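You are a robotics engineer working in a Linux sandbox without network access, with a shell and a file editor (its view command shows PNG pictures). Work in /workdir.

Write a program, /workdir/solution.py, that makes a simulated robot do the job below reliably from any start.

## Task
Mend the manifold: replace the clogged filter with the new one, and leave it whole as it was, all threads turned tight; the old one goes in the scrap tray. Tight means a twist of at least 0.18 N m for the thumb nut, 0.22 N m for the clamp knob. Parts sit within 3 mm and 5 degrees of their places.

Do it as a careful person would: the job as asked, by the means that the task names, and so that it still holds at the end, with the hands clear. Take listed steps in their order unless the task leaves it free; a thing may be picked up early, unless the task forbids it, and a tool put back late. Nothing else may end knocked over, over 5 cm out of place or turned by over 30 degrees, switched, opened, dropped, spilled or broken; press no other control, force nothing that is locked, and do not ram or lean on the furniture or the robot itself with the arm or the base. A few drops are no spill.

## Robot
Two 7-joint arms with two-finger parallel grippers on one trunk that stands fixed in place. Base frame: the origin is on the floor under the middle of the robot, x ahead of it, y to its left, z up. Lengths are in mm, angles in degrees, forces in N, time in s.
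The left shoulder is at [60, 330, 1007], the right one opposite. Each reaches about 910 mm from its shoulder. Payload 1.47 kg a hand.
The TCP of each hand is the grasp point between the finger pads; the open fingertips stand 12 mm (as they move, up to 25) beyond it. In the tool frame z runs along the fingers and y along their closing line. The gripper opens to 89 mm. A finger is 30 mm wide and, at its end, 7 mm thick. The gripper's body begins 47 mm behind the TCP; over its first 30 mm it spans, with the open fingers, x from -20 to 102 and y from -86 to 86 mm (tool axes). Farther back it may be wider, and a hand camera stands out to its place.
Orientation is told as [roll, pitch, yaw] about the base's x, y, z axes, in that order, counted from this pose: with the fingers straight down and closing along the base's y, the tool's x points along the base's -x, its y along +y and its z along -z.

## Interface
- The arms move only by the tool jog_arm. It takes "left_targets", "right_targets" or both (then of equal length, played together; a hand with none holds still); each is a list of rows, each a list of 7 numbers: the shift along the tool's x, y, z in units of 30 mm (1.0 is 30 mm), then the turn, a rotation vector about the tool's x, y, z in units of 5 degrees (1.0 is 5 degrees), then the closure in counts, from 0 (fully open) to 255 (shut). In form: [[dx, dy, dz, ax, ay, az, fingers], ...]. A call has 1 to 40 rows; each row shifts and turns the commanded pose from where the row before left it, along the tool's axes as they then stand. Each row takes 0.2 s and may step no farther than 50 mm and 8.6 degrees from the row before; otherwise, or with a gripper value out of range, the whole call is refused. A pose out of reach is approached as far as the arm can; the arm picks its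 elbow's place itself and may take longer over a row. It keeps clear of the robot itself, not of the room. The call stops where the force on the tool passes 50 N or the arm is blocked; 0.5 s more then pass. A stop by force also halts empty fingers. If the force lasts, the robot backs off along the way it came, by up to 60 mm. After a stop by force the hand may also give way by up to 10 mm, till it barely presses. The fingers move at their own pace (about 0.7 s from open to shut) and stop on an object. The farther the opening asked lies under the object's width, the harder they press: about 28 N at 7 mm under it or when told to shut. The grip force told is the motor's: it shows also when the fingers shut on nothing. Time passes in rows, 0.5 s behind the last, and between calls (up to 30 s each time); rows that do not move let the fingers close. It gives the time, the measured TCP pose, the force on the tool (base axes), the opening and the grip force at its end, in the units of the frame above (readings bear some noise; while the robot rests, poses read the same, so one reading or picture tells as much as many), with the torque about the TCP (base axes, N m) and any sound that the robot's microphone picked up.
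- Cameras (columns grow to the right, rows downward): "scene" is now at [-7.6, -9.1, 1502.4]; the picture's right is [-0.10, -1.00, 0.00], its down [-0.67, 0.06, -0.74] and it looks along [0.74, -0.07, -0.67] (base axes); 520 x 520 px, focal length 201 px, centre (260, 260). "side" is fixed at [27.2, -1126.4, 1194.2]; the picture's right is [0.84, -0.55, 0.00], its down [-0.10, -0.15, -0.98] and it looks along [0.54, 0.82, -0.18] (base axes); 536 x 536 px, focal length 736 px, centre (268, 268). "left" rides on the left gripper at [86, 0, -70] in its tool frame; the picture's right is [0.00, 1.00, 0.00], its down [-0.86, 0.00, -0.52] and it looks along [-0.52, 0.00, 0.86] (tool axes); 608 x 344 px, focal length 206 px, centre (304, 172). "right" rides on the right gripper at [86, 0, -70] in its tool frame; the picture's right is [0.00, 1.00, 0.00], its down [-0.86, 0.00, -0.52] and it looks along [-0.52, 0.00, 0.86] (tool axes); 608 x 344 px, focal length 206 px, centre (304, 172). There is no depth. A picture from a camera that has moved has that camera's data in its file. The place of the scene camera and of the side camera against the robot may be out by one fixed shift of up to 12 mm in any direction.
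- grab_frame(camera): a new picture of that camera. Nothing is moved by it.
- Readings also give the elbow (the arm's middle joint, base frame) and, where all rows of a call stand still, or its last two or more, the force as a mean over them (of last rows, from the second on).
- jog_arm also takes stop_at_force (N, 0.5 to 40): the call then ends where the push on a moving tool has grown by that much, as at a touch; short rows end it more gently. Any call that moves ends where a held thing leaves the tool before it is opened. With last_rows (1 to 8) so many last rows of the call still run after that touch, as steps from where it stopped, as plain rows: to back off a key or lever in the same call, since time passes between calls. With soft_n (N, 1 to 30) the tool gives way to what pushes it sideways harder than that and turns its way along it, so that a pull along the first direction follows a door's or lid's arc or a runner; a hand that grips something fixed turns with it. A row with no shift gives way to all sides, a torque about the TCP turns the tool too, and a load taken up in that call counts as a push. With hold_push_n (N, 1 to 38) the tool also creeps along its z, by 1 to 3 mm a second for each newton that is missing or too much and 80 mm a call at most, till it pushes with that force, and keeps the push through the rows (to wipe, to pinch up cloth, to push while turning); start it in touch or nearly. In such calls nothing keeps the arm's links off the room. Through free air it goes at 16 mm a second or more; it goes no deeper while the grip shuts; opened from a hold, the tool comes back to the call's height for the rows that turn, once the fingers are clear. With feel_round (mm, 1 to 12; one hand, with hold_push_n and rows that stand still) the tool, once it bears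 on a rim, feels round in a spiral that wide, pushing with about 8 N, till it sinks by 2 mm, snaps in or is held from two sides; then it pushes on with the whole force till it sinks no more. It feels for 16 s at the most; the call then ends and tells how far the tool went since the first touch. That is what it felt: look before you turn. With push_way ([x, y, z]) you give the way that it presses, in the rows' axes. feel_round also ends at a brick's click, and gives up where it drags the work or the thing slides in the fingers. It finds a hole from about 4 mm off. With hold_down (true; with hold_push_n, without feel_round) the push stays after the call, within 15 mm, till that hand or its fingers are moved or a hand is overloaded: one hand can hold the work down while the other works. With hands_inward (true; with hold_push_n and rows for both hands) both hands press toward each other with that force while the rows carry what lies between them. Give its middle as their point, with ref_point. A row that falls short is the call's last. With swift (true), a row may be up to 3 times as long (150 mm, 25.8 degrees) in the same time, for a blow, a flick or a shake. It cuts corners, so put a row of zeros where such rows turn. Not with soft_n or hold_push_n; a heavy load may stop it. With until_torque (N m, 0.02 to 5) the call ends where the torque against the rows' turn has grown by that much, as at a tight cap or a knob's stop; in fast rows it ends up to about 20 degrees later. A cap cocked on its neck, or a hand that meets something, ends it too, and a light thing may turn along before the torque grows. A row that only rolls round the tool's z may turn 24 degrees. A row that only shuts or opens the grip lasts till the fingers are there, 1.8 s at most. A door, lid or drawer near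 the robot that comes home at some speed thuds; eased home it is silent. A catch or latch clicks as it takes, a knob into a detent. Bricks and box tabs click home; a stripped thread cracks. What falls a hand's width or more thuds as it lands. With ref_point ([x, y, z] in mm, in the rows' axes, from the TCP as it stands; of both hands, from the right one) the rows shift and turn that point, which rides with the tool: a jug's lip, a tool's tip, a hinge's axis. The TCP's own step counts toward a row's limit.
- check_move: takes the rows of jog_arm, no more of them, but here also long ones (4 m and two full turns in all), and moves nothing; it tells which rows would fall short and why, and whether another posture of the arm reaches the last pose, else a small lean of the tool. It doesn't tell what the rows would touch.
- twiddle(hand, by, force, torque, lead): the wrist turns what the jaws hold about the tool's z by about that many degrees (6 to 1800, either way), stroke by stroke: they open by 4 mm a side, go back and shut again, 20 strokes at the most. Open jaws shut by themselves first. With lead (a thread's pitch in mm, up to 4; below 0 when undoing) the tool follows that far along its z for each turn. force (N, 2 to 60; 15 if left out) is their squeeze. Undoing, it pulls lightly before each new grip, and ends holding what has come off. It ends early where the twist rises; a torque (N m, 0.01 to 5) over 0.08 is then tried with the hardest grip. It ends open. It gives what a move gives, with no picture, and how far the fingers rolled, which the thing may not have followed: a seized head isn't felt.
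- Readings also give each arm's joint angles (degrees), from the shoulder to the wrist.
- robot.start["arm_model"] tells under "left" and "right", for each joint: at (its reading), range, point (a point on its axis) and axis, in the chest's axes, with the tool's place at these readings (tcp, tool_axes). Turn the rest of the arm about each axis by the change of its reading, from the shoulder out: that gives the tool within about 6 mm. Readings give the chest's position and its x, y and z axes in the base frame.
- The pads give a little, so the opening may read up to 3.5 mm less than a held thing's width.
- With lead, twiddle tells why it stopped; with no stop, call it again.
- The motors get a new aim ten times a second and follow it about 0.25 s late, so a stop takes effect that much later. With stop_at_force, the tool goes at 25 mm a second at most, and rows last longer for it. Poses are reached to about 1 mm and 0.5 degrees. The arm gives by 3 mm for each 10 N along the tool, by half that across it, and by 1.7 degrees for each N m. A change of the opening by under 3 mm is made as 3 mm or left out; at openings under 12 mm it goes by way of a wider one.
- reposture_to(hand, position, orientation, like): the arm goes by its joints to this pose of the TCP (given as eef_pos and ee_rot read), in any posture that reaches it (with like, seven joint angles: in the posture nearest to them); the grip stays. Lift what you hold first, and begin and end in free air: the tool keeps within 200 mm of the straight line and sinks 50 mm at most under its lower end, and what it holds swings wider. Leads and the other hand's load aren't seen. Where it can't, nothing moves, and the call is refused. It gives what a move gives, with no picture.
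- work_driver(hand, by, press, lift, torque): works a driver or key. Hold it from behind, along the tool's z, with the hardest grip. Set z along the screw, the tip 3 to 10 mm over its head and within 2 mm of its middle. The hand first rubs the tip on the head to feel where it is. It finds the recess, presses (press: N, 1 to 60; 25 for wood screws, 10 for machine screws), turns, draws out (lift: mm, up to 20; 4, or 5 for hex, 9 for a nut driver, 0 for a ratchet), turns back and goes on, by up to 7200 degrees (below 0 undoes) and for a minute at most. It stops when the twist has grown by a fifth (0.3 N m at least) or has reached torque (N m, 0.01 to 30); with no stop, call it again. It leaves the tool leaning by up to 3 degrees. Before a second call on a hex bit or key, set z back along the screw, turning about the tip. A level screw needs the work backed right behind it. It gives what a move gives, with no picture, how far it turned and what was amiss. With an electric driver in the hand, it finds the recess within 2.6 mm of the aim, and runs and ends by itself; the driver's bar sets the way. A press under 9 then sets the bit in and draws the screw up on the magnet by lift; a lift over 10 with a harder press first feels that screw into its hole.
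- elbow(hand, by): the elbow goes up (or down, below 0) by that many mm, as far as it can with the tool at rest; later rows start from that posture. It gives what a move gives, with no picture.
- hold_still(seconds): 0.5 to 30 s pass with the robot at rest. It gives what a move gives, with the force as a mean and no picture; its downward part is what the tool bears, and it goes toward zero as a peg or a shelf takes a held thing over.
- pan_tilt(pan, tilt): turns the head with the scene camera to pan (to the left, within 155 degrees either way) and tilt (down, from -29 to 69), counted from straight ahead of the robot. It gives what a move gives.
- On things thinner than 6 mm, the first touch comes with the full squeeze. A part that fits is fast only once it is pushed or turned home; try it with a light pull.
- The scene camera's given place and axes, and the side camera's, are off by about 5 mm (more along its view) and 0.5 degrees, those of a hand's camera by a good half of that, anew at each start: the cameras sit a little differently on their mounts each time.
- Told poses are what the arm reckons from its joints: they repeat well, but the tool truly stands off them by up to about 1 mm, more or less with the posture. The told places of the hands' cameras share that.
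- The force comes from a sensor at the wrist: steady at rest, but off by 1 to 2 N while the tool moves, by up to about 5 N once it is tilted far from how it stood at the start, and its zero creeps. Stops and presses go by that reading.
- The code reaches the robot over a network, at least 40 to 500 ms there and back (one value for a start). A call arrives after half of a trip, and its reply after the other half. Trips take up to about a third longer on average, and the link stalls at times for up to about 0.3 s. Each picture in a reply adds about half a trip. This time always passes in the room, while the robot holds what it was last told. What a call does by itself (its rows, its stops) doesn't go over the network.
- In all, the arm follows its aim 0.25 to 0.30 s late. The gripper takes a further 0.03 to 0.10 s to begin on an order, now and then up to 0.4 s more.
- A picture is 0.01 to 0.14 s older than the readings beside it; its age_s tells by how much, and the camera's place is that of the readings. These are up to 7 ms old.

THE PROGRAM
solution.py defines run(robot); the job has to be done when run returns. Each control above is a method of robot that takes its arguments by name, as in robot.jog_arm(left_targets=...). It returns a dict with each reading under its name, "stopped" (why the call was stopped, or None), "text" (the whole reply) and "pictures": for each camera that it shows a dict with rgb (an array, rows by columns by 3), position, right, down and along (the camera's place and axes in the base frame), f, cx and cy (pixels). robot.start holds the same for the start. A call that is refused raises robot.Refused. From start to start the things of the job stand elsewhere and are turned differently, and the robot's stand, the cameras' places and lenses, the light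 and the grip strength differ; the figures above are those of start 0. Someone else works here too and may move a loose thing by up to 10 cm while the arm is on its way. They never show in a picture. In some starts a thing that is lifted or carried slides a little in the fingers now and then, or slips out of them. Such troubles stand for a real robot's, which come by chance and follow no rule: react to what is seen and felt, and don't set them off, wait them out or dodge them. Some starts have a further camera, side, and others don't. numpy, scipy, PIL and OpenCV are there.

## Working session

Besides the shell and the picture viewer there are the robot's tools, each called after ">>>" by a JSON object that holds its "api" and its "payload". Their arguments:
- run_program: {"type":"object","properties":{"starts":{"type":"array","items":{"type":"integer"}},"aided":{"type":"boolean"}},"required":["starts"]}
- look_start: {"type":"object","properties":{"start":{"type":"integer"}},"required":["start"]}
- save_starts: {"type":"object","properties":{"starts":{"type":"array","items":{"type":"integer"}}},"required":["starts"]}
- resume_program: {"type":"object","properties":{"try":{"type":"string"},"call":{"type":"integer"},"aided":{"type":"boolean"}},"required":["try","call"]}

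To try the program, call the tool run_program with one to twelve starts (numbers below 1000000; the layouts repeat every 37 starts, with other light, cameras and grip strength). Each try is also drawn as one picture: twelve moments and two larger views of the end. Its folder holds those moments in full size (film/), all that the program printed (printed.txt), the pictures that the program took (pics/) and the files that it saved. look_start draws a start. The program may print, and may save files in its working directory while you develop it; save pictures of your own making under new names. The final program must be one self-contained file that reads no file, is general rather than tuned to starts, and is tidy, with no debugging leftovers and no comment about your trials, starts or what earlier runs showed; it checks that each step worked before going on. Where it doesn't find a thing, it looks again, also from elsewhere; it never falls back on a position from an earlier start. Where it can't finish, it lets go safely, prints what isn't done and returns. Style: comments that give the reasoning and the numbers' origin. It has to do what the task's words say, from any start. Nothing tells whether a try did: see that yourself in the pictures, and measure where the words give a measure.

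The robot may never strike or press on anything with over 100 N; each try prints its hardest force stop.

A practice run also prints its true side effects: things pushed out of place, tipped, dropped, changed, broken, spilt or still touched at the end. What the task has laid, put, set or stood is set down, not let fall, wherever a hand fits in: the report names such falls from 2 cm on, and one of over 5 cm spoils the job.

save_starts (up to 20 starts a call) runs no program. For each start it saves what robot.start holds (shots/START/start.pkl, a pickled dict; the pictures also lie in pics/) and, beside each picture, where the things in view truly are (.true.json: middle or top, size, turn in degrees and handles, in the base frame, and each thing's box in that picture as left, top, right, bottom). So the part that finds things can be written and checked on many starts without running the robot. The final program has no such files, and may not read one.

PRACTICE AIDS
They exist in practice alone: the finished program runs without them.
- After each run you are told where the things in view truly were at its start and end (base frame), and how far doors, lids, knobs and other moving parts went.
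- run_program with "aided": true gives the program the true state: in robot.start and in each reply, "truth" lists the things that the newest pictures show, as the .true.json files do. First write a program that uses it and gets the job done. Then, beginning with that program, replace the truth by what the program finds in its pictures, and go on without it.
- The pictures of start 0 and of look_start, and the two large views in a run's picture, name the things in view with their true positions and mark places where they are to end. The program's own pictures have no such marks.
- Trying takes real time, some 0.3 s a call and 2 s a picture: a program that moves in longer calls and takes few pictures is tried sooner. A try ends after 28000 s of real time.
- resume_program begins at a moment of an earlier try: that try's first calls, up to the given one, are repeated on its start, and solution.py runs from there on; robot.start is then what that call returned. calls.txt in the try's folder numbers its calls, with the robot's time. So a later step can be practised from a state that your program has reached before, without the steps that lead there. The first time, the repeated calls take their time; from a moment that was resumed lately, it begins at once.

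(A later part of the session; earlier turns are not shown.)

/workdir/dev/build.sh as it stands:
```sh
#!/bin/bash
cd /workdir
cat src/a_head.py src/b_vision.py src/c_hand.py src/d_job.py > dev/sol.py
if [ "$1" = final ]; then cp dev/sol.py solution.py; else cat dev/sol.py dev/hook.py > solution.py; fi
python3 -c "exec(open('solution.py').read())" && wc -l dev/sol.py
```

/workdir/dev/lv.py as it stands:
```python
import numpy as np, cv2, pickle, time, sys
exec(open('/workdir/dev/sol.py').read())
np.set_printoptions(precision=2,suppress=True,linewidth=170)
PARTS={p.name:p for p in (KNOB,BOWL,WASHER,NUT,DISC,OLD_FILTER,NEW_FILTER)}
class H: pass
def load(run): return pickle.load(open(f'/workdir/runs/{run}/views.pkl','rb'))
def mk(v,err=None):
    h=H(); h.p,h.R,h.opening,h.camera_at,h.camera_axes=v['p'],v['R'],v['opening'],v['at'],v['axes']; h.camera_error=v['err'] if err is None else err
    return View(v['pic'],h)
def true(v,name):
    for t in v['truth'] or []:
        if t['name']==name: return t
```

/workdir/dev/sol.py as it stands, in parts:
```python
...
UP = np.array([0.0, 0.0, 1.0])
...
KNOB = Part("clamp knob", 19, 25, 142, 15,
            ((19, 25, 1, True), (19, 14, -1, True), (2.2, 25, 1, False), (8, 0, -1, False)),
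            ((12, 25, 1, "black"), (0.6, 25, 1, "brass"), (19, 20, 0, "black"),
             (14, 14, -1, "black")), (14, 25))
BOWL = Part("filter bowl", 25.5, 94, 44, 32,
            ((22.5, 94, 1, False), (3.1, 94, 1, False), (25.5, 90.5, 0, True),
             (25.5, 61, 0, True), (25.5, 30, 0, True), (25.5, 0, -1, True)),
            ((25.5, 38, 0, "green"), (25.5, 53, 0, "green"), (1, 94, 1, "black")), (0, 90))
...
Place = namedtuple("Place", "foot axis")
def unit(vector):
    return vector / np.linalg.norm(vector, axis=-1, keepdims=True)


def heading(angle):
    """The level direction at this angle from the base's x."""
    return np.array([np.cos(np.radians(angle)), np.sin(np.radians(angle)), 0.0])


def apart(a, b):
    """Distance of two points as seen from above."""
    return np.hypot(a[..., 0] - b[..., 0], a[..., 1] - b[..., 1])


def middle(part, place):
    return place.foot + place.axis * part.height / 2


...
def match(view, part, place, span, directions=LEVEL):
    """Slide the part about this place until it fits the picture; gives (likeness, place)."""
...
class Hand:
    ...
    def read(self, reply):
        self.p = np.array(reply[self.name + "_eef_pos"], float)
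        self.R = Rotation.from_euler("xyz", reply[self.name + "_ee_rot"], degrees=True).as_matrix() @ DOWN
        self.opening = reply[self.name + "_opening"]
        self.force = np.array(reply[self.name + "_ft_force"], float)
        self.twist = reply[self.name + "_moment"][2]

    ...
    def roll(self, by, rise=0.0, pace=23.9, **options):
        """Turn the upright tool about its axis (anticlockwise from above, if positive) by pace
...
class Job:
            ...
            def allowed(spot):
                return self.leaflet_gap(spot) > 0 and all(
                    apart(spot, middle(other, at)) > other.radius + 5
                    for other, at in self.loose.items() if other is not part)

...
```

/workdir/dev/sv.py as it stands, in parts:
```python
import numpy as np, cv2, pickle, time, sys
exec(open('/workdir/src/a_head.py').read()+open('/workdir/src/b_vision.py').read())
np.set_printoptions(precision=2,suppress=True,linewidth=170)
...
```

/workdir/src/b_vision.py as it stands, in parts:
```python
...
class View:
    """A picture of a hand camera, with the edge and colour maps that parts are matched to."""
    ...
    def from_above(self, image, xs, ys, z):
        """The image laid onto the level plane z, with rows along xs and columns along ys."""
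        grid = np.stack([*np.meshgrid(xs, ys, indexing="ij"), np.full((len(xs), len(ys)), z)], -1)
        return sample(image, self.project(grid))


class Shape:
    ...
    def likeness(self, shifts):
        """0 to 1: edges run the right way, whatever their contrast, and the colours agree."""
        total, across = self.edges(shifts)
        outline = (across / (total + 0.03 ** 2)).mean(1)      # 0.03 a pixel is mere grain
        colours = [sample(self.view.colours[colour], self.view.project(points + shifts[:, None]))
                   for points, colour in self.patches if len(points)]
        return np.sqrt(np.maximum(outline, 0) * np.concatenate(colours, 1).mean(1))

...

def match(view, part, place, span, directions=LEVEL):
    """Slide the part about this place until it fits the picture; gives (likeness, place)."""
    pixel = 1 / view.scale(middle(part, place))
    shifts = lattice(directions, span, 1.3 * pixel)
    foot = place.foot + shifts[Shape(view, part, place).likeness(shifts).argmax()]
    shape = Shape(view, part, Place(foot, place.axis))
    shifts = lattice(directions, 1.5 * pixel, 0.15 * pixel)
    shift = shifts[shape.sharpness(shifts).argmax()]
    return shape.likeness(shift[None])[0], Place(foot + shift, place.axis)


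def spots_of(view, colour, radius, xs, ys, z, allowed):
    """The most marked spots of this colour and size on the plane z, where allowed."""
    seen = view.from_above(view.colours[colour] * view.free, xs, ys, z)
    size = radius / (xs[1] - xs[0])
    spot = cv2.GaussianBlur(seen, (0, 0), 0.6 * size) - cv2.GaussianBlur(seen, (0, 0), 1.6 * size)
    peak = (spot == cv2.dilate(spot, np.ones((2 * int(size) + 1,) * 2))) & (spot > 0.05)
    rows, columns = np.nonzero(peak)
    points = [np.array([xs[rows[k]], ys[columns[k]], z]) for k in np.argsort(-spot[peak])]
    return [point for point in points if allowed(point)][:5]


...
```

```bash
cd /workdir; cat > dev/fit.py <<'E'
def tipped(axis, by, toward):
    """The axis tipped by so many degrees; toward picks the side."""
    side = unit(np.cross(axis, [0.36, 0.48, 0.8]))
    side = Rotation.from_rotvec(axis * toward, degrees=True).apply(side)
    return Rotation.from_rotvec(side * by, degrees=True).apply(axis)

def fit(views, part, centre, span):
    first = views[0]
    def settle(centre, axis, span, depth):
        ray = unit(centre - first.eye)
        side = unit(np.cross(ray, first.axes[:, 1]))
        likeness, place = match(first, part, Place(centre - axis * part.height / 2, axis), span, np.array([side, np.cross(ray, side)]))
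        for view in views[1:]:
            other, place = match(view, part, place, depth, unit(middle(part, place) - first.eye)[None])
            likeness = np.sqrt(likeness * other)
        return likeness, place
    best = lambda results: max(results, key=lambda r: r[0])
    tilts = (0, 25, 52, 90) if part.height > 0 else ()
    axes = [np.sin(np.radians(t)) * heading(a) + np.cos(np.radians(t)) * UP for t in tilts for a in np.arange(0, 360, 15 / max(np.sin(np.radians(t)), 0.01))]
    ends = (1, -1) if part in (KNOB, BOWL) else (1,)
    _, place = best(settle(centre, end * axis, span, 45) for axis in axes for end in ends)
    results = []
    for end in ends:
        result = settle(middle(part, place), end * place.axis, 8, 8)
        for step in (12, 12, 6, 6, 3):
            c, a = middle(part, result[1]), result[1].axis
            result = best([settle(c, a, 2, 3)] + [settle(c, tipped(a, step, toward), 2, 3) for toward in range(0, 360, 60)])
        results.append(result)
    fit.other = min(r[0] for r in results)
    return best(results)
E
cat > dev/t4.py <<'E'
exec(open('/workdir/dev/lv.py').read())
if 'def fit' not in open('/workdir/dev/sol.py').read(): exec(open('/workdir/dev/fit.py').read())
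rng=np.random.default_rng(0); cases=[]
for run in sys.argv[1:]:
  run=run.split('/')[-1]; V=load(run); seen=set()
  for i,v in enumerate(V[:-1]):
    if v['held'] or not v['truth']: continue
    for t in v['truth']:
        if t['name'] in PARTS and 'centre' in t and t['name'] not in seen:
            c=np.array(t['centre'],float); ok=lambda v: np.linalg.norm(v['p']+70*v['R'][:,2]-c)<4
            if ok(v) and ok(V[i+1]) and apart(c,v['post'])>10:
                seen.add(t['name']); part=PARTS[t['name']]; t0=time.time()
                l,pl=fit([mk(v),mk(V[i+1])],part,c+rng.uniform(-1,1,3)*[8,8,8],20)
                print(run[9:],i,part.name,f"l {l:.2f} ({getattr(fit,'other',0):.2f}) tilt {np.degrees(np.arccos(pl.axis[2])):.0f} true {t['tilt']} err",(middle(part,pl)-c).round(1),f"{time.time()-t0:.1f}s")
E
python3 dev/t4.py runs/014_*
```

```text
12 11 clamp knob l 0.82 (0.49) tilt 180 true 180 err [ 0.3 -0.1  1.7] 1.7s
12 16 fiber washer l 0.93 (0.93) tilt 6 true 0 err [ 0.4 -0.2  0.8] 1.1s
13 11 clamp knob l 0.85 (0.55) tilt 177 true 180 err [ 0.  -0.2  2. ] 2.0s
13 16 fiber washer l 0.95 (0.95) tilt 23 true 0 err [-0.  -0.9  0.8] 1.0sTraceback (most recent call last):
  File "/workdir/dev/t4.py", line 13, in <module>
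    l,pl=fit([mk(v),mk(V[i+1])],part,c+rng.uniform(-1,1,3)*[8,8,8],20)
         ~~~^^^^^^^^^^^^^^^^^^^^^^^^^^^^^^^^^^^^^^^^^^^^^^^^^^^^^^^^^^
  File "<string>", line 21, in fit
  File "<string>", line 17, in <lambda>
  File "<string>", line 21, in <genexpr>
  File "<string>", line 14, in settle
  File "<string>", line 240, in match
  File "<string>", line 218, in likeness
ValueError: need at least one array to concatenate
```

```bash
cd /workdir; python3 - <<'E'
b=open('src/b_vision.py').read()
b=b.replace('''        return np.sqrt(np.maximum(outline, 0) * np.concatenate(colours, 1).mean(1))''','''        return np.sqrt(np.maximum(outline, 0) * (np.hstack(colours).mean(1) if colours else 0))''')
open('src/b_vision.py','w').write(b)
E
dev/build.sh; python3 dev/t4.py runs/014_*
```

```text
1078 dev/sol.py
12 11 clamp knob l 0.82 (0.49) tilt 180 true 180 err [ 0.3 -0.1  1.7] 1.7s
12 16 fiber washer l 0.93 (0.93) tilt 6 true 0 err [ 0.4 -0.2  0.8] 1.0s
13 11 clamp knob l 0.85 (0.55) tilt 177 true 180 err [ 0.  -0.2  2. ] 1.5s
13 16 fiber washer l 0.95 (0.95) tilt 23 true 0 err [-0.  -0.9  0.8] 0.8s
13 21 filter bowl l 0.77 (0.75) tilt 90 true 90 err [-0.6  0.3  1.2] 1.8s
13 30 end disc l 0.90 (0.90) tilt 3 true 0 err [ 0.4 -0.2  0.4] 0.8s
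13 35 clogged filter l 0.77 (0.77) tilt 88 true 90 err [-0.2  0.8  1.7] 1.0s
15 13 fiber washer l 0.93 (0.93) tilt 20 true 0 err [0.3 0.7 0.8] 0.8s
15 18 filter bowl l 0.76 (0.68) tilt 93 true 90 err [0.7 1.3 0.2] 2.2s
15 23 thumb nut l 0.79 (0.79) tilt 6 true 0 err [-0.3 -1.   1.6] 0.9s
16 11 clamp knob l 0.77 (0.50) tilt 180 true 180 err [ 0.2 -0.2  1.7] 1.6s
16 16 fiber washer l 0.90 (0.90) tilt 20 true 0 err [-0.6 -0.3  0.9] 0.8s
16 23 thumb nut l 0.84 (0.84) tilt 3 true 0 err [-0.5  0.3  0.4] 0.8s
16 28 end disc l 0.90 (0.90) tilt 21 true 19 err [-3.6  2.  -7.1] 0.7s
16 33 clogged filter l 0.79 (0.79) tilt 91 true 90 err [-0.7 -0.8  0.7] 1.0s
18 13 fiber washer l 0.78 (0.78) tilt 90 true 90 err [0.3 0.2 0.8] 0.7s
18 20 thumb nut l 0.92 (0.92) tilt 29 true 151 err [0.2 0.7 0.2] 0.7s
18 25 end disc l 0.93 (0.93) tilt 6 true 0 err [ 0.3 -0.4 -0.2] 0.7s
18 30 clogged filter l 0.83 (0.83) tilt 85 true 90 err [-0.   0.7 -0.7] 0.8s
20 11 clamp knob l 0.92 (0.53) tilt 180 true 180 err [-0.1  0.3  1.5] 1.4s
20 16 fiber washer l 0.96 (0.96) tilt 0 true 0 err [-0.3 -0.2  2. ] 0.7s
```

```bash
cd /workdir; python3 - <<'E'
import glob,re,collections
R=collections.defaultdict(list); S=[]
for f in sorted(glob.glob('runs/013_*/trace.txt')):
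    L=open(f).read().split('\n')
    for i,l in enumerate(L):
        if '< put_on_post' in l:
            m=re.search(r'match view\d+ (.*) (\d\.\d\d) at .* moved \[(.*)\]',L[i-1])
            n=0;j=i
            while '> put_on_post' not in L[j]: n+='touch=5' in L[j]; j-=1
            if m: R[m[1]].append(f"{m[2]}/{float(m[3].split()[2]):+.1f}/{n}")
for k,v in R.items(): print(k,*v)
for f in sorted(glob.glob('runs/01[34]_*/trace.txt')):
    L=[l for l in open(f) if re.search(r'match view[01] ',l)]
    S.append(f[5:16].replace('_start','.').strip('/t')+':'+'/'.join(str(max([float(re.search(r' (\d\.\d\d) at',l)[1]) for l in L if n in l],default=0)) for n in('knob','filter')))
print(*S)
E
grep -A200 "screw_tight(right,clamp" runs/013_start0/trace.txt | grep "roll(right,-" | cut -c1-150 | tail -22 | awk '{print $3,$5,$11,$13,$18,$19}' | tr '\n' ';'; echo; for s in 0 1 3 5 6 7 8; do grep -B1 "< screw_tight" runs/013_start$s/trace.txt | grep roll | awk '{printf "%s %s  ", $13, $19}'; grep -c "roll(.*,-3)" runs/013_start$s/trace.txt; done
```

```text
new filter 0.66/-1.3/1 0.67/-1.2/1 0.67/-1.5/1 0.73/+1.3/1 0.66/-1.5/1 0.67/-1.7/1 0.61/-0.1/1 0.81/+0.2/2
end disc 0.71/-0.2/1 0.75/-0.5/1 0.70/-0.2/1 0.79/-0.5/1 0.71/-0.2/2 0.71/-1.1/1 0.67/-0.3/2 0.76/-0.5/1
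thumb nut 0.73/-1.4/1 0.69/-2.0/1 0.74/+0.6/1 0.72/-1.7/1 0.71/-1.0/1 0.72/-2.7/1 0.79/-0.7/1
filter bowl 0.67/+0.2/1 0.65/+0.2/1 0.63/+0.3/1 0.82/-0.4/1 0.74/+1.1/1 0.73/+0.1/1 0.80/+0.8/1
fiber washer 0.64/+1.1/1 0.62/-0.0/1 0.62/-0.3/1 0.63/+0.8/1 0.62/-0.0/1 0.66/-0.1/1 0.63/+0.8/1
clamp knob 0.93/+0.2/1 0.92/-0.2/1 0.95/-0.2/1 0.95/-0.1/1 0.94/-0.1/1 0.93/-0.4/1 0.92/-0.4/1
013.0:0.79/0.79 013.1:0.77/0.8 013.11:0.75/0.79 013.12:0.78/0.82 013.2:0.76/0.86 013.3:0.73/0.79 013.4:0.78/0.8 013.5:0.77/0.81 013.6:0.76/0.79 013.7:0.82/0.79 013.8:0.7/0.48 013.9:0.79/0.91 014.11:0.72/0.78 014.12:0.77/0.83 014.13:0.77/0.77 014.15:0.76/0.92 014.16:0.76/0.9 014.18:0.76/0.8 014.20:0.71/0.79 014.4:0.77/0.81
roll(right,-270,-0.75,23.90,until_torque=0.08) True 919.8 -295 M 0.030;roll(right,-270,-0.75,23.90,until_torque=0.08) True 918.9 -295 M 0.060;roll(right,-270,-0.75,23.90,until_torque=0.08) True 917.5 -295 M 0.010;roll(right,-270,-0.75,23.90,until_torque=0.08) True 916.0 -295 M 0.000;roll(right,-270,-0.75,8,until_torque=0.08) True 914.5 -295 M 0.000;roll(right,-270,-0.75,8,until_torque=0.08) False 915.4 -279 M -0.040;roll(right,-3) True 915.4 -282 M 0.110;roll(right,-3) True 915.4 -285 M 0.100;roll(right,-3) True 915.4 -288 M 0.120;roll(right,-3) True 915.4 -291 M 0.120;roll(right,-3) True 915.3 -294 M 0.120;roll(right,-3) True 915.3 -297 M 0.130;roll(right,-270,-0.75,8,until_torque=0.08) False 915.6 -25 M -0.060;roll(right,-3) True 915.6 -28 M 0.190;roll(right,-3) True 915.6 -31 M 0.180;roll(right,-3) True 915.7 -34 M 0.180;roll(right,-3) True 915.7 -37 M 0.200;roll(right,-3) True 915.7 -40 M 0.210;roll(right,-3) True 915.7 -43 M 0.230;roll(right,-3) True 915.7 -46 M 0.290;roll(right,-3) True 915.6 -49 M 0.340;roll(right,-3) True 915.6 -52 M 0.460;
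-278 0.320  -52 0.460  24
-278 0.330  -54 0.420  98
-187 0.320  -61 0.460  81
100 0.370  262 0.410  97
-38 0.320  -50 0.400  39
-278 0.350  -53 0.460  66
-82 0.330  -58 0.460  54
```

```bash
cd /workdir; cp -r src src_v1; cat > src/a_head.py <<'E'
"""Mend the manifold: take its stack off the post, swap the filter, build it up again.

The stack is, from the top: clamp knob, fiber washer, bowl, thumb nut, end disc, filter.
Everything is found with the hand cameras and confirmed by touch or by a second look.
A part that has been moved or has slipped from the fingers is searched for and stood up again.
Lengths are in mm, angles in degrees, forces in N and torques in N m.
"""
from collections import namedtuple
from itertools import product

import cv2
import numpy as np
from scipy.optimize import least_squares
from scipy.spatial.transform import Rotation

UP = np.array([0.0, 0.0, 1.0])


class Trouble(Exception):
    """A step has failed and cannot be made good."""


class Dropped(Exception):
    """The carried part has left the fingers; carries the hand and the part's last place."""


# ---------------------------------------------------------------------------------------
# The parts. All are round, so a few measures taken from close pictures describe them.
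#   seat:    height of the foot above the bench when the part is in its place
#   bite:    how far below its top the fingertips take it (flat parts: all but 0.5 mm)
#   rests:   the tilts at which it can lie on a level surface
#   rims:    its visible circles, as (radius, height, end face +1/-1/0, lies on the wall)
#   patches: its coloured rings, as (radius, height, end face or 0 for the wall, colour);
#            the first one's colour is what the part is searched for by
#   wall:    heights between which it has its full radius
Part = namedtuple("Part", "name radius height seat bite rests rims patches wall")


def ring(name, radius, bore, height, seat, bite, colour, band=None):
    """A part that is alike at both ends; band is the height of its coloured end rings."""
    rims = [(r, h, face, r == radius) for r in (radius, bore)
            for h, face in ((height, 1), (0, -1))]
    patches = [((radius + bore) / 2, h, face, colour) for h, face in ((height, 1), (0, -1))]
    if band:
        rims += [(radius, band, 0, True), (radius, height - band, 0, True)]
    inset = (band or height) / 2
    patches += [(radius, inset, 0, colour), (radius, height - inset, 0, colour)]
    return Part(name, radius, height, seat, bite, (0, 90), tuple(rims), tuple(patches), (0, height))


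KNOB = Part("clamp knob", 19, 25, 142, 15, (0, 52, 90, 180),
            ((19, 25, 1, True), (19, 14, -1, True), (2.2, 25, 1, False), (8, 0, -1, False)),
            ((12, 25, 1, "black"), (0.6, 25, 1, "brass"), (19, 20, 0, "black"),
             (14, 14, -1, "black")), (14, 25))
BOWL = Part("filter bowl", 25.5, 94, 44, 32, (0, 90, 180),
            ((22.5, 94, 1, False), (3.1, 94, 1, False), (25.5, 90.5, 0, True),
             (25.5, 61, 0, True), (25.5, 30, 0, True), (25.5, 0, -1, True)),
            ((25.5, 38, 0, "green"), (25.5, 53, 0, "green"), (1, 94, 1, "black")), (0, 90))
WASHER = ring("fiber washer", 11, 3.3, 4, 138, 3.5, "red")
NUT = ring("thumb nut", 13, 5.2, 11, 114, 9, "brass")
DISC = ring("end disc", 16, 5.4, 6, 108, 5.5, "black")
OLD_FILTER = ring("clogged filter", 14, 10.4, 60, 48, 20, "beige", band=5)
NEW_FILTER = ring("new filter", 14, 10.4, 60, 48, 20, "blue", band=5)

COVERS = (KNOB, WASHER, BOWL, NUT, DISC)        # what lies over the filter, from the top
STACK_TOP = KNOB.seat + KNOB.height
ROD_TOP = 155           # tip of the post above the bench
TRAY_SIZE = (150, 110)
TRAY_RIM, TRAY_FLOOR = 30, 4

# Where a part is: the middle of its foot, and the direction from there to its top.
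Place = namedtuple("Place", "foot axis")


def unit(vector):
    return vector / np.linalg.norm(vector, axis=-1, keepdims=True)


def heading(angle):
    """The level direction at this angle from the base's x."""
    return np.array([np.cos(np.radians(angle)), np.sin(np.radians(angle)), 0.0])


def leaning(tilt, toward):
    """The direction that is tilted from the vertical by so much, toward this heading."""
    return np.cos(np.radians(tilt)) * UP + np.sin(np.radians(tilt)) * heading(toward)


def apart(a, b):
    """Distance of two points as seen from above."""
    return np.hypot(a[..., 0] - b[..., 0], a[..., 1] - b[..., 1])


def middle(part, place):
    return place.foot + place.axis * part.height / 2


def centred(part, point, axis):
    """The place of a part whose middle is at this point."""
    return Place(point - axis * part.height / 2, axis)


def lowest(part, place):
    """The level of the part's lowest point."""
    return place.foot[2] + min(height * place.axis[2] - radius * np.hypot(*place.axis[:2])
                               for radius, height, _, _ in part.rims)


def stands(place):
    return place.axis[2] > 0.9999


def is_tall(part):
    return part.height > 2 * part.radius


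def is_reversible(part):
    return 180 not in part.rests

E
python3 - <<'E'
b=open('/workdir/src/b_vision.py').read()
b=b.replace('''def spots_of(view''','''def fit(views, part, centre, span, level):
    """Find how a part lies, any way round, within span of centre; gives (likeness, place).
    The first view gives its direction, and a second one, if there is one, its distance."""
    first = views[0]

    def settle(centre, axis, span, depth):
        ray = unit(centre - first.eye)
        side = unit(np.cross(ray, first.axes[:, 1]))
        across = np.array([side, np.cross(ray, side)])
        likeness, place = match(first, part, centred(part, centre, axis), span, across)
        for view in views[1:]:
            other, place = match(view, part, place, depth, unit(middle(part, place) - first.eye)[None])
            likeness = np.sqrt(likeness * other)
        return likeness, place

    def refine(centre, axis):
        result = settle(centre, axis, 8, 8)
        for step in (12, 12, 6, 6, 3):
            centre, axis = middle(part, result[1]), result[1].axis
            frame = Rotation.align_vectors([axis], [UP])[0]
            axes = [axis] + [frame.apply(leaning(step, toward)) for toward in range(0, 360, 60)]
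            result = likeliest(settle(centre, axis, 2, 3) for axis in axes)
        return result

    # Try all directions, 15 to 25 degrees apart, and refine the best with either end on top.
    ends = (1,) if is_reversible(part) else (1, -1)
    axes = [leaning(tilt, toward) for tilt, count in ((0, 1), (25, 10), (52, 19), (90, 24))
            for toward in np.arange(count) * 360 / count]
    _, rough = likeliest(settle(centre, end * axis, span, 45) for axis in axes for end in ends)
    likeness, place = likeliest(refine(middle(part, rough), end * rough.axis) for end in ends)

    # Tilt and distance are seen poorly, so a way of resting on a level surface, and then one
    # on the bench at this level, is preferred if it fits nearly as well.
    axis = -place.axis if is_reversible(part) and place.axis[2] < 0 else place.axis
    toward = np.degrees(np.arctan2(axis[1], axis[0]))
    axis = max((leaning(tilt, toward) for tilt in part.rests), key=lambda rest: rest @ axis)
    resting = settle(middle(part, place), axis, 3, 3)
    ray = middle(part, resting[1]) - first.eye
    foot = resting[1].foot + ray / ray[2] * (level - lowest(part, resting[1]))
    matches = [match(view, part, Place(foot, axis), 2) for view in views]
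    on_bench = np.prod([m[0] for m in matches]) ** (1 / len(views)), matches[0][1]
    return next(result for result in (on_bench, resting, (likeness, place)) if result[0] > likeness - 0.08)


def spots_of(view''')
b=b.replace('''def match(view, part''','''def likeliest(results):
    """The best of these (likeness, place) pairs."""
    return max(results, key=lambda result: result[0], default=(0, None))


def match(view, part''')
b=b.replace('''def spots_of(view, colour, radius, xs, ys, z, allowed):
    """The most marked spots of this colour and size on the plane z, where allowed."""
    seen = view.from_above(view.colours[colour] * view.free, xs, ys, z)
    size = radius / (xs[1] - xs[0])''','''def spots_of(view, part, xs, ys, z, allowed=lambda spot: True):
    """The most marked spots of the part's colour and size on the plane z, where allowed."""
    seen = view.from_above(view.colours[part.patches[0][3]] * view.free, xs, ys, z)
    size = part.radius / (xs[1] - xs[0])''').replace("if allowed(point)][:5]","if allowed(point)][:6]")
open('/workdir/src/b_vision.py','w').write(b)
E
cat > src/c_hand.py <<'E'
# ---------------------------------------------------------------------------------------
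# Moving

# A pose of the tool. Its fingers always close along a level line: from straight down it is
# leant (camera side up, if positive) and then turned about the vertical.
Pose = namedtuple("Pose", "p yaw lean")
# A part in the fingers: its foot in the tool's axes, and the lean at which it is upright.
Held = namedtuple("Held", "part foot lean")
DOWN = np.diag([-1.0, 1.0, -1.0])

# The wrist's bearing is counted from the direction shoulder to tool. At 180 the camera is on
# the far side and the last joint in its middle; 45 to 315 keeps that joint off its stops.
BEARINGS = sorted(range(45, 316, 15), key=lambda bearing: abs(bearing - 180))
LEANS = (0, 10, 20, 30, 40)         # leaning draws the wrist back, and so adds to the reach
# Beyond these leans the gripper's body or the wrist comes down onto the bench.
LEAST_LEAN, MOST_LEAN = -30, 62
REACH = 645                         # shoulder to wrist; the arm's model is straight at 649


def attitude(yaw, lean):
    return Rotation.from_euler("yz", [lean, yaw], degrees=True).as_matrix() @ DOWN


def upright_at(axis):
    """The lean at which this direction, given in the tool's axes, points up."""
    return round(float(np.degrees(np.arctan2(axis[0], -axis[2]))), 1)


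def between(a, b, share):
    return Pose(*(u + (v - u) * share for u, v in zip(a, b)))


def sweep(a, b):
    """How far the hand's outline moves between two poses; it lies about 115 mm out."""
    return np.linalg.norm(b.p - a.p) + 2 * np.hypot(b.yaw - a.yaw, b.lean - a.lean)


def raised(pose, by):
    return pose._replace(p=pose.p + by * UP)


def fingertip(opening):
    """How far the fingertips stand beyond the TCP: 12 mm when open and 25 at the most,
    as they swing on 55 mm links."""
    return np.sqrt(55 ** 2 - (opening / 2 - 8.9) ** 2) - 30


def way_to_put(part, upright):
    """The best way of resting that a held part can be brought to, as (its tilt, the lean)."""
    options = [(180, np.clip(upright, LEAST_LEAN, MOST_LEAN))]
    # Any part settles from 8 degrees off, and a flat one falls flat from 50 (it balances at 67).
    flat = part.height < part.radius
    for tilt, sign, turn in product(part.rests, (1, -1), (0, 360, -360)):
        exact = upright + sign * tilt + turn
        lean = np.clip(exact, *((-20, 35) if flat else (LEAST_LEAN, MOST_LEAN)))
        if abs(lean - exact) <= (50 if flat and tilt == 0 else 8):
            options.append((tilt, lean))
    return min(options, key=lambda option: (option[0], abs(option[1])))


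# Points on the outline of the gripper's body, the camera and the flange, in the tool's axes.
BODY = np.array([(x, y, -47) for x in np.linspace(-20, 102, 6) for y in np.linspace(-45, 45, 5)]
                + [(x, y, z) for x in (-50, 105) for y in (-45, -22, 0, 22, 45) for z in (-95, -140)])
RIM = np.array([heading(angle) for angle in range(0, 360, 45)])


class Hand:
    """One arm with its gripper and camera."""

    def __init__(self, robot, name):
        self.robot, self.name = robot, name
        self.side = 1 if name == "left" else -1
        self.shoulder = np.add(robot.start["chest position"], [60, 330 * self.side, 0])
        # It waits before its own shoulder, out of the other's way.
        self.home = Pose(self.shoulder + [390, 70 * self.side, 45], self.side * 180.0, 0.0)
        self.held, self.closure = None, 0.0
        self.read(robot.start)
        self.take_stock(near=0.0)
        picture = robot.start["pictures"][name]
        self.camera_at = self.R.T @ (picture["position"] - self.p)
        self.camera_axes = self.R.T @ np.column_stack([picture[k] for k in ("right", "down", "along")])
        self.camera_error = np.zeros(6)

    def read(self, reply):
        self.p = np.array(reply[self.name + "_eef_pos"], float)
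        self.R = Rotation.from_euler("xyz", reply[self.name + "_ee_rot"], degrees=True).as_matrix() @ DOWN
        self.opening = reply[self.name + "_opening"]
        self.force = np.array(reply[self.name + "_ft_force"], float)
        self.twist = reply[self.name + "_moment"][2]

    def take_stock(self, near=None):
        """Count on from the measured pose, as the robot does after a stop. Of the yaws that
        are whole turns apart, take the one in the wrist's range, or the one nearest to near."""
        self.aim_p, self.aim_R = self.p, self.R
        near = self.yaw_for(self.p, 180) if near is None else near
        yaw = near + (np.degrees(np.arctan2(-self.R[0, 1], self.R[1, 1])) - near + 180) % 360 - 180
        self.pose = Pose(self.p, yaw, np.degrees(np.arctan2(self.R[2, 0], -self.R[2, 2])))

    def look(self):
        return View(self.robot.grab_frame(camera=self.name)["pictures"][self.name], self)

    # Poses

    def yaw_for(self, point, bearing):
        way = point - self.shoulder
        return np.degrees(np.arctan2(way[1], way[0])) + self.side * bearing

    def wrist(self, pose):
        """By the arm's model the wrist's middle lies 247 mm behind the TCP and 76 mm off the
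        tool's axis; at full reach that is toward the shoulder."""
        z = attitude(pose.yaw, pose.lean)[:, 2]
        behind = pose.p - 247 * z
        return behind + 76 * unit(np.cross(z, np.cross(self.shoulder - behind, z)))

    def stretch(self, pose):
        return np.linalg.norm(self.wrist(pose) - self.shoulder)

    def reaches(self, pose):
        bearing = self.side * (pose.yaw - self.yaw_for(pose.p, 0))
        return 30 < bearing < 330 and self.stretch(pose) < REACH

    def above(self, pose, by):
        """The pose raised by so much, or as far as the arm reaches."""
        while by > 0 and self.stretch(raised(pose, by)) > REACH - 1:
            by -= 3
        return raised(pose, max(by, 0))

    def aimed(self, point, distance, bearing, lean, aside=0):
        """The pose whose z axis points at this point from this distance."""
        yaw = self.yaw_for(point, bearing)
        return Pose(point - attitude(yaw, lean) @ [0, aside, distance], yaw, lean)

    def grasping(self, part, place, bearing, lean):
        """The pose for taking a part, with the middle of the bite between the fingertips."""
        upside_down = is_tall(part) and place.axis[2] < -0.3
        point = place.foot + place.axis * (part.bite / 2 if upside_down else part.height - part.bite / 2)
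        depth = part.bite / 2 if stands(place) else max(part.bite / 2, 6)
        # The fingers stay 0.5 mm above what the part rests on. Where a leaning finger's lower
        # corner would not, they take it up to 9 mm nearer to that corner, and then less deeply.
        room = point[2] - lowest(part, place) - 0.5
        sin, cos = abs(np.sin(np.radians(lean))), np.cos(np.radians(lean))
        shift = np.clip(15 - (room - depth * cos) / sin, 0, 9) if lean else 0
        depth = min(depth, (room - (15 - shift) * sin) / cos)
        yaw = self.yaw_for(point, bearing)
        in_tool = [-np.sign(lean) * shift, 0, fingertip(2 * part.radius) - depth]
        return Pose(point - attitude(yaw, lean) @ in_tool, yaw, lean)

    def carrying(self, foot, yaw):
        """The pose in which the held part stands upright with its foot at this point."""
        return Pose(foot - attitude(yaw, self.held.lean) @ self.held.foot, yaw, self.held.lean)

    def touching_down(self, spot, yaw, lean):
        """The pose in which the held part, or else a finger, comes down on this spot."""
        pose = Pose(np.zeros(3), yaw, lean)
        centre = middle(self.held.part, self.held_place(pose))
        return pose._replace(p=spot - [*centre[:2], self.tips(pose, self.opening)[:, 2].min()])

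    def held_place(self, pose=None):
        """Where the held part is in this pose, or by the last reading."""
        p, R = (pose.p, attitude(pose.yaw, pose.lean)) if pose else (self.p, self.R)
        return Place(p + R @ self.held.foot, R @ attitude(0, self.held.lean)[2])

    def tips(self, pose, opening):
        """Points, about 25 mm apart, on the outline of the fingers and of what they hold."""
        tip = fingertip(opening)
        points = [[(x, side * (opening / 2 + y), z) for x in (-15, 0, 15) for side in (1, -1)
                   for y, z in ((0, tip), (8, tip), (16, 0), (28, -22), (42, -47))]]
        if self.held:
            part, foot, lean = self.held
            points += [foot + (radius * RIM + height * UP) @ attitude(0, lean)
                       for radius, height, _, _ in part.rims]
        return pose.p + np.vstack(points) @ attitude(pose.yaw, pose.lean).T

    def body(self, pose):
        """Points on the outline of the rest of the hand, and under the wrist (55 mm thick)."""
        return np.vstack([pose.p + BODY @ attitude(pose.yaw, pose.lean).T,
                          self.wrist(pose) + 40 * RIM - 55 * UP])

    # Motions

    def play(self, steps, **options):
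        """Run (shift, turn) steps in the tool's axes; True if nothing stopped them."""
        rows = [[float(v) for v in (*(shift / 30), *(turn / 5), self.closure)] for shift, turn in steps]
        rows.append([0.0] * 6 + [self.closure])       # a still row lets the arm settle
        for first in range(0, len(rows), 40):
            reply = self.robot.jog_arm(**{self.name + "_targets": rows[first:first + 40]}, **options)
            self.read(reply)
            if reply["stopped"]:
                self.take_stock()
                break
        # The fingers are told to shut 9 mm too far, so without the part they close in.
        if self.held and (self.opening < 2 * self.held.part.radius - 5
                          or "left the tool" in (reply["stopped"] or "")):
            place, self.held = self.held_place(), None
            raise Dropped(self, place)
        return not reply["stopped"]

    def go(self, pose, pace=35.0, touch=None, bound=False):
        """Move straight to the pose, by pace mm a row. With touch, stop at that force and
        return False. bound says that the hand holds something that is fixed."""
        start = self.pose._replace(p=self.aim_p)
        askew = Rotation.from_matrix(self.aim_R @ attitude(start.yaw, start.lean).T).as_rotvec()
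        turn = np.hypot(pose.yaw - start.yaw, pose.lean - start.lean) + np.degrees(np.linalg.norm(askew))
        count = int(max(1, np.ceil(np.linalg.norm(pose.p - start.p) / pace), np.ceil(turn / 8)))
        steps = []
        for share in np.arange(1, count + 1) / count:
            p, yaw, lean = between(start, pose, share)
            R = Rotation.from_rotvec(askew * (1 - share)).as_matrix() @ attitude(yaw, lean)
            steps.append((self.aim_R.T @ (p - self.aim_p),
                          Rotation.from_matrix(self.aim_R.T @ R).as_rotvec(degrees=True)))
            self.aim_p, self.aim_R = p, R
        self.pose = pose
        if not self.play(steps, **({"stop_at_force": touch} if touch else {})):
            if touch:
                return False
            raise Trouble(f"the {self.name} arm was stopped on its way")
        if not bound:
            if np.linalg.norm(self.p - pose.p) > 5:
                self.take_stock()
                raise Trouble(f"the {self.name} arm fell short of a pose")
            # Rows are relative, so the reckoned aim drifts off the robot's own. Taking over
            # half of each miss removes the drift without chasing the 0.3 mm of scatter.
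            miss = Rotation.from_matrix(self.R @ self.aim_R.T).as_rotvec()
            self.aim_p = (self.aim_p + self.p) / 2
            self.aim_R = Rotation.from_rotvec(miss / 2).as_matrix() @ self.aim_R
        return True

    def roll(self, by, rise=0.0, pace=23.9, **options):
        """Turn the upright tool about its axis (anticlockwise from above, if positive) by pace
        degrees a row, rising as it goes; True if nothing stopped it."""
        count = int(np.ceil(abs(by) / pace))
        self.aim_p = self.aim_p - rise * self.aim_R[:, 2]
        self.aim_R = self.aim_R @ Rotation.from_euler("z", -by, degrees=True).as_matrix()
        self.pose = Pose(self.pose.p + rise * UP, self.pose.yaw + by, self.pose.lean)
        return self.play([(-rise / count * UP, -by / count * UP)] * count, **options)

    def open_to(self, opening):
        """Opening and counts are in line: 89.8 mm at 0, and 0.3545 mm less for each count."""
        self.held = None
        self.closure = float(np.clip((89.8 - opening) / 0.3545, 0, 255))
        self.play([])

    def grip(self, part, place):
        """Close on a part; True if the fingers stopped at its width."""
        self.open_to(2 * part.radius - 9)
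        if abs(self.opening - 2 * part.radius) > 3:
            return False
        # Closing has centred the part between the fingers and laid it along them.
        lean = upright_at(place.axis @ attitude(self.pose.yaw, self.pose.lean))
        centre = (middle(part, place) - self.p) @ self.R * [1, 0, 1]
        self.held = Held(part, centre - attitude(0, lean)[2] * part.height / 2, lean)
        return True

    def let_go(self, part, rise):
        self.open_to(2 * part.radius + 14)
        self.go(self.above(self.pose, rise), pace=10)

E
```

```text
(no output)
```

```bash
cd /workdir; ls; ls src src_v1 dev runs 2>/dev/null | head -120; wc -l src/*.py src_v1/*.py; cat dev/build.sh
```

```text
dev
pics
runs
shots
solution.py
src
src_v1
start0
dev:
build.sh
c.png
cal1.py
cal2.py
cal3.py
drop.py
e1.py
e2.py
fit.py
held.py
hook.py
lib0.py
lv.py
m.png
mont.py
prof.py
sheet.py
sol.py
sv.py
t.py
t1.py
t2.py
t3.py
t4.py
tab.py

runs:
003_start0
004_start0
005_start0
006_start0
007_start0
008_start0
009_start0
010_start0
011_start0
011_start10
011_start14
011_start17
011_start19
011_start21
011_start34
011_start5
012_start0
012_start5
013_start0
013_start1
013_start11
013_start12
013_start2
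013_start3
013_start4
013_start5
013_start6
013_start7
013_start8
013_start9
014_start11
014_start12
014_start13
014_start15
014_start16
014_start18
014_start20
014_start4
015_start0

src:
a_head.py
b_vision.py
c_hand.py
d_job.py

src_v1:
a_head.py
b_vision.py
c_hand.py
d_job.py
   119 src/a_head.py
   269 src/b_vision.py
   257 src/c_hand.py
   571 src/d_job.py
    88 src_v1/a_head.py
   220 src_v1/b_vision.py
   199 src_v1/c_hand.py
   571 src_v1/d_job.py
  2294 total
#!/bin/bash
cd /workdir
cat src/a_head.py src/b_vision.py src/c_hand.py src/d_job.py > dev/sol.py
if [ "$1" = final ]; then cp dev/sol.py solution.py; else cat dev/sol.py dev/hook.py > solution.py; fi
python3 -c "exec(open('solution.py').read())" && wc -l dev/sol.py
```

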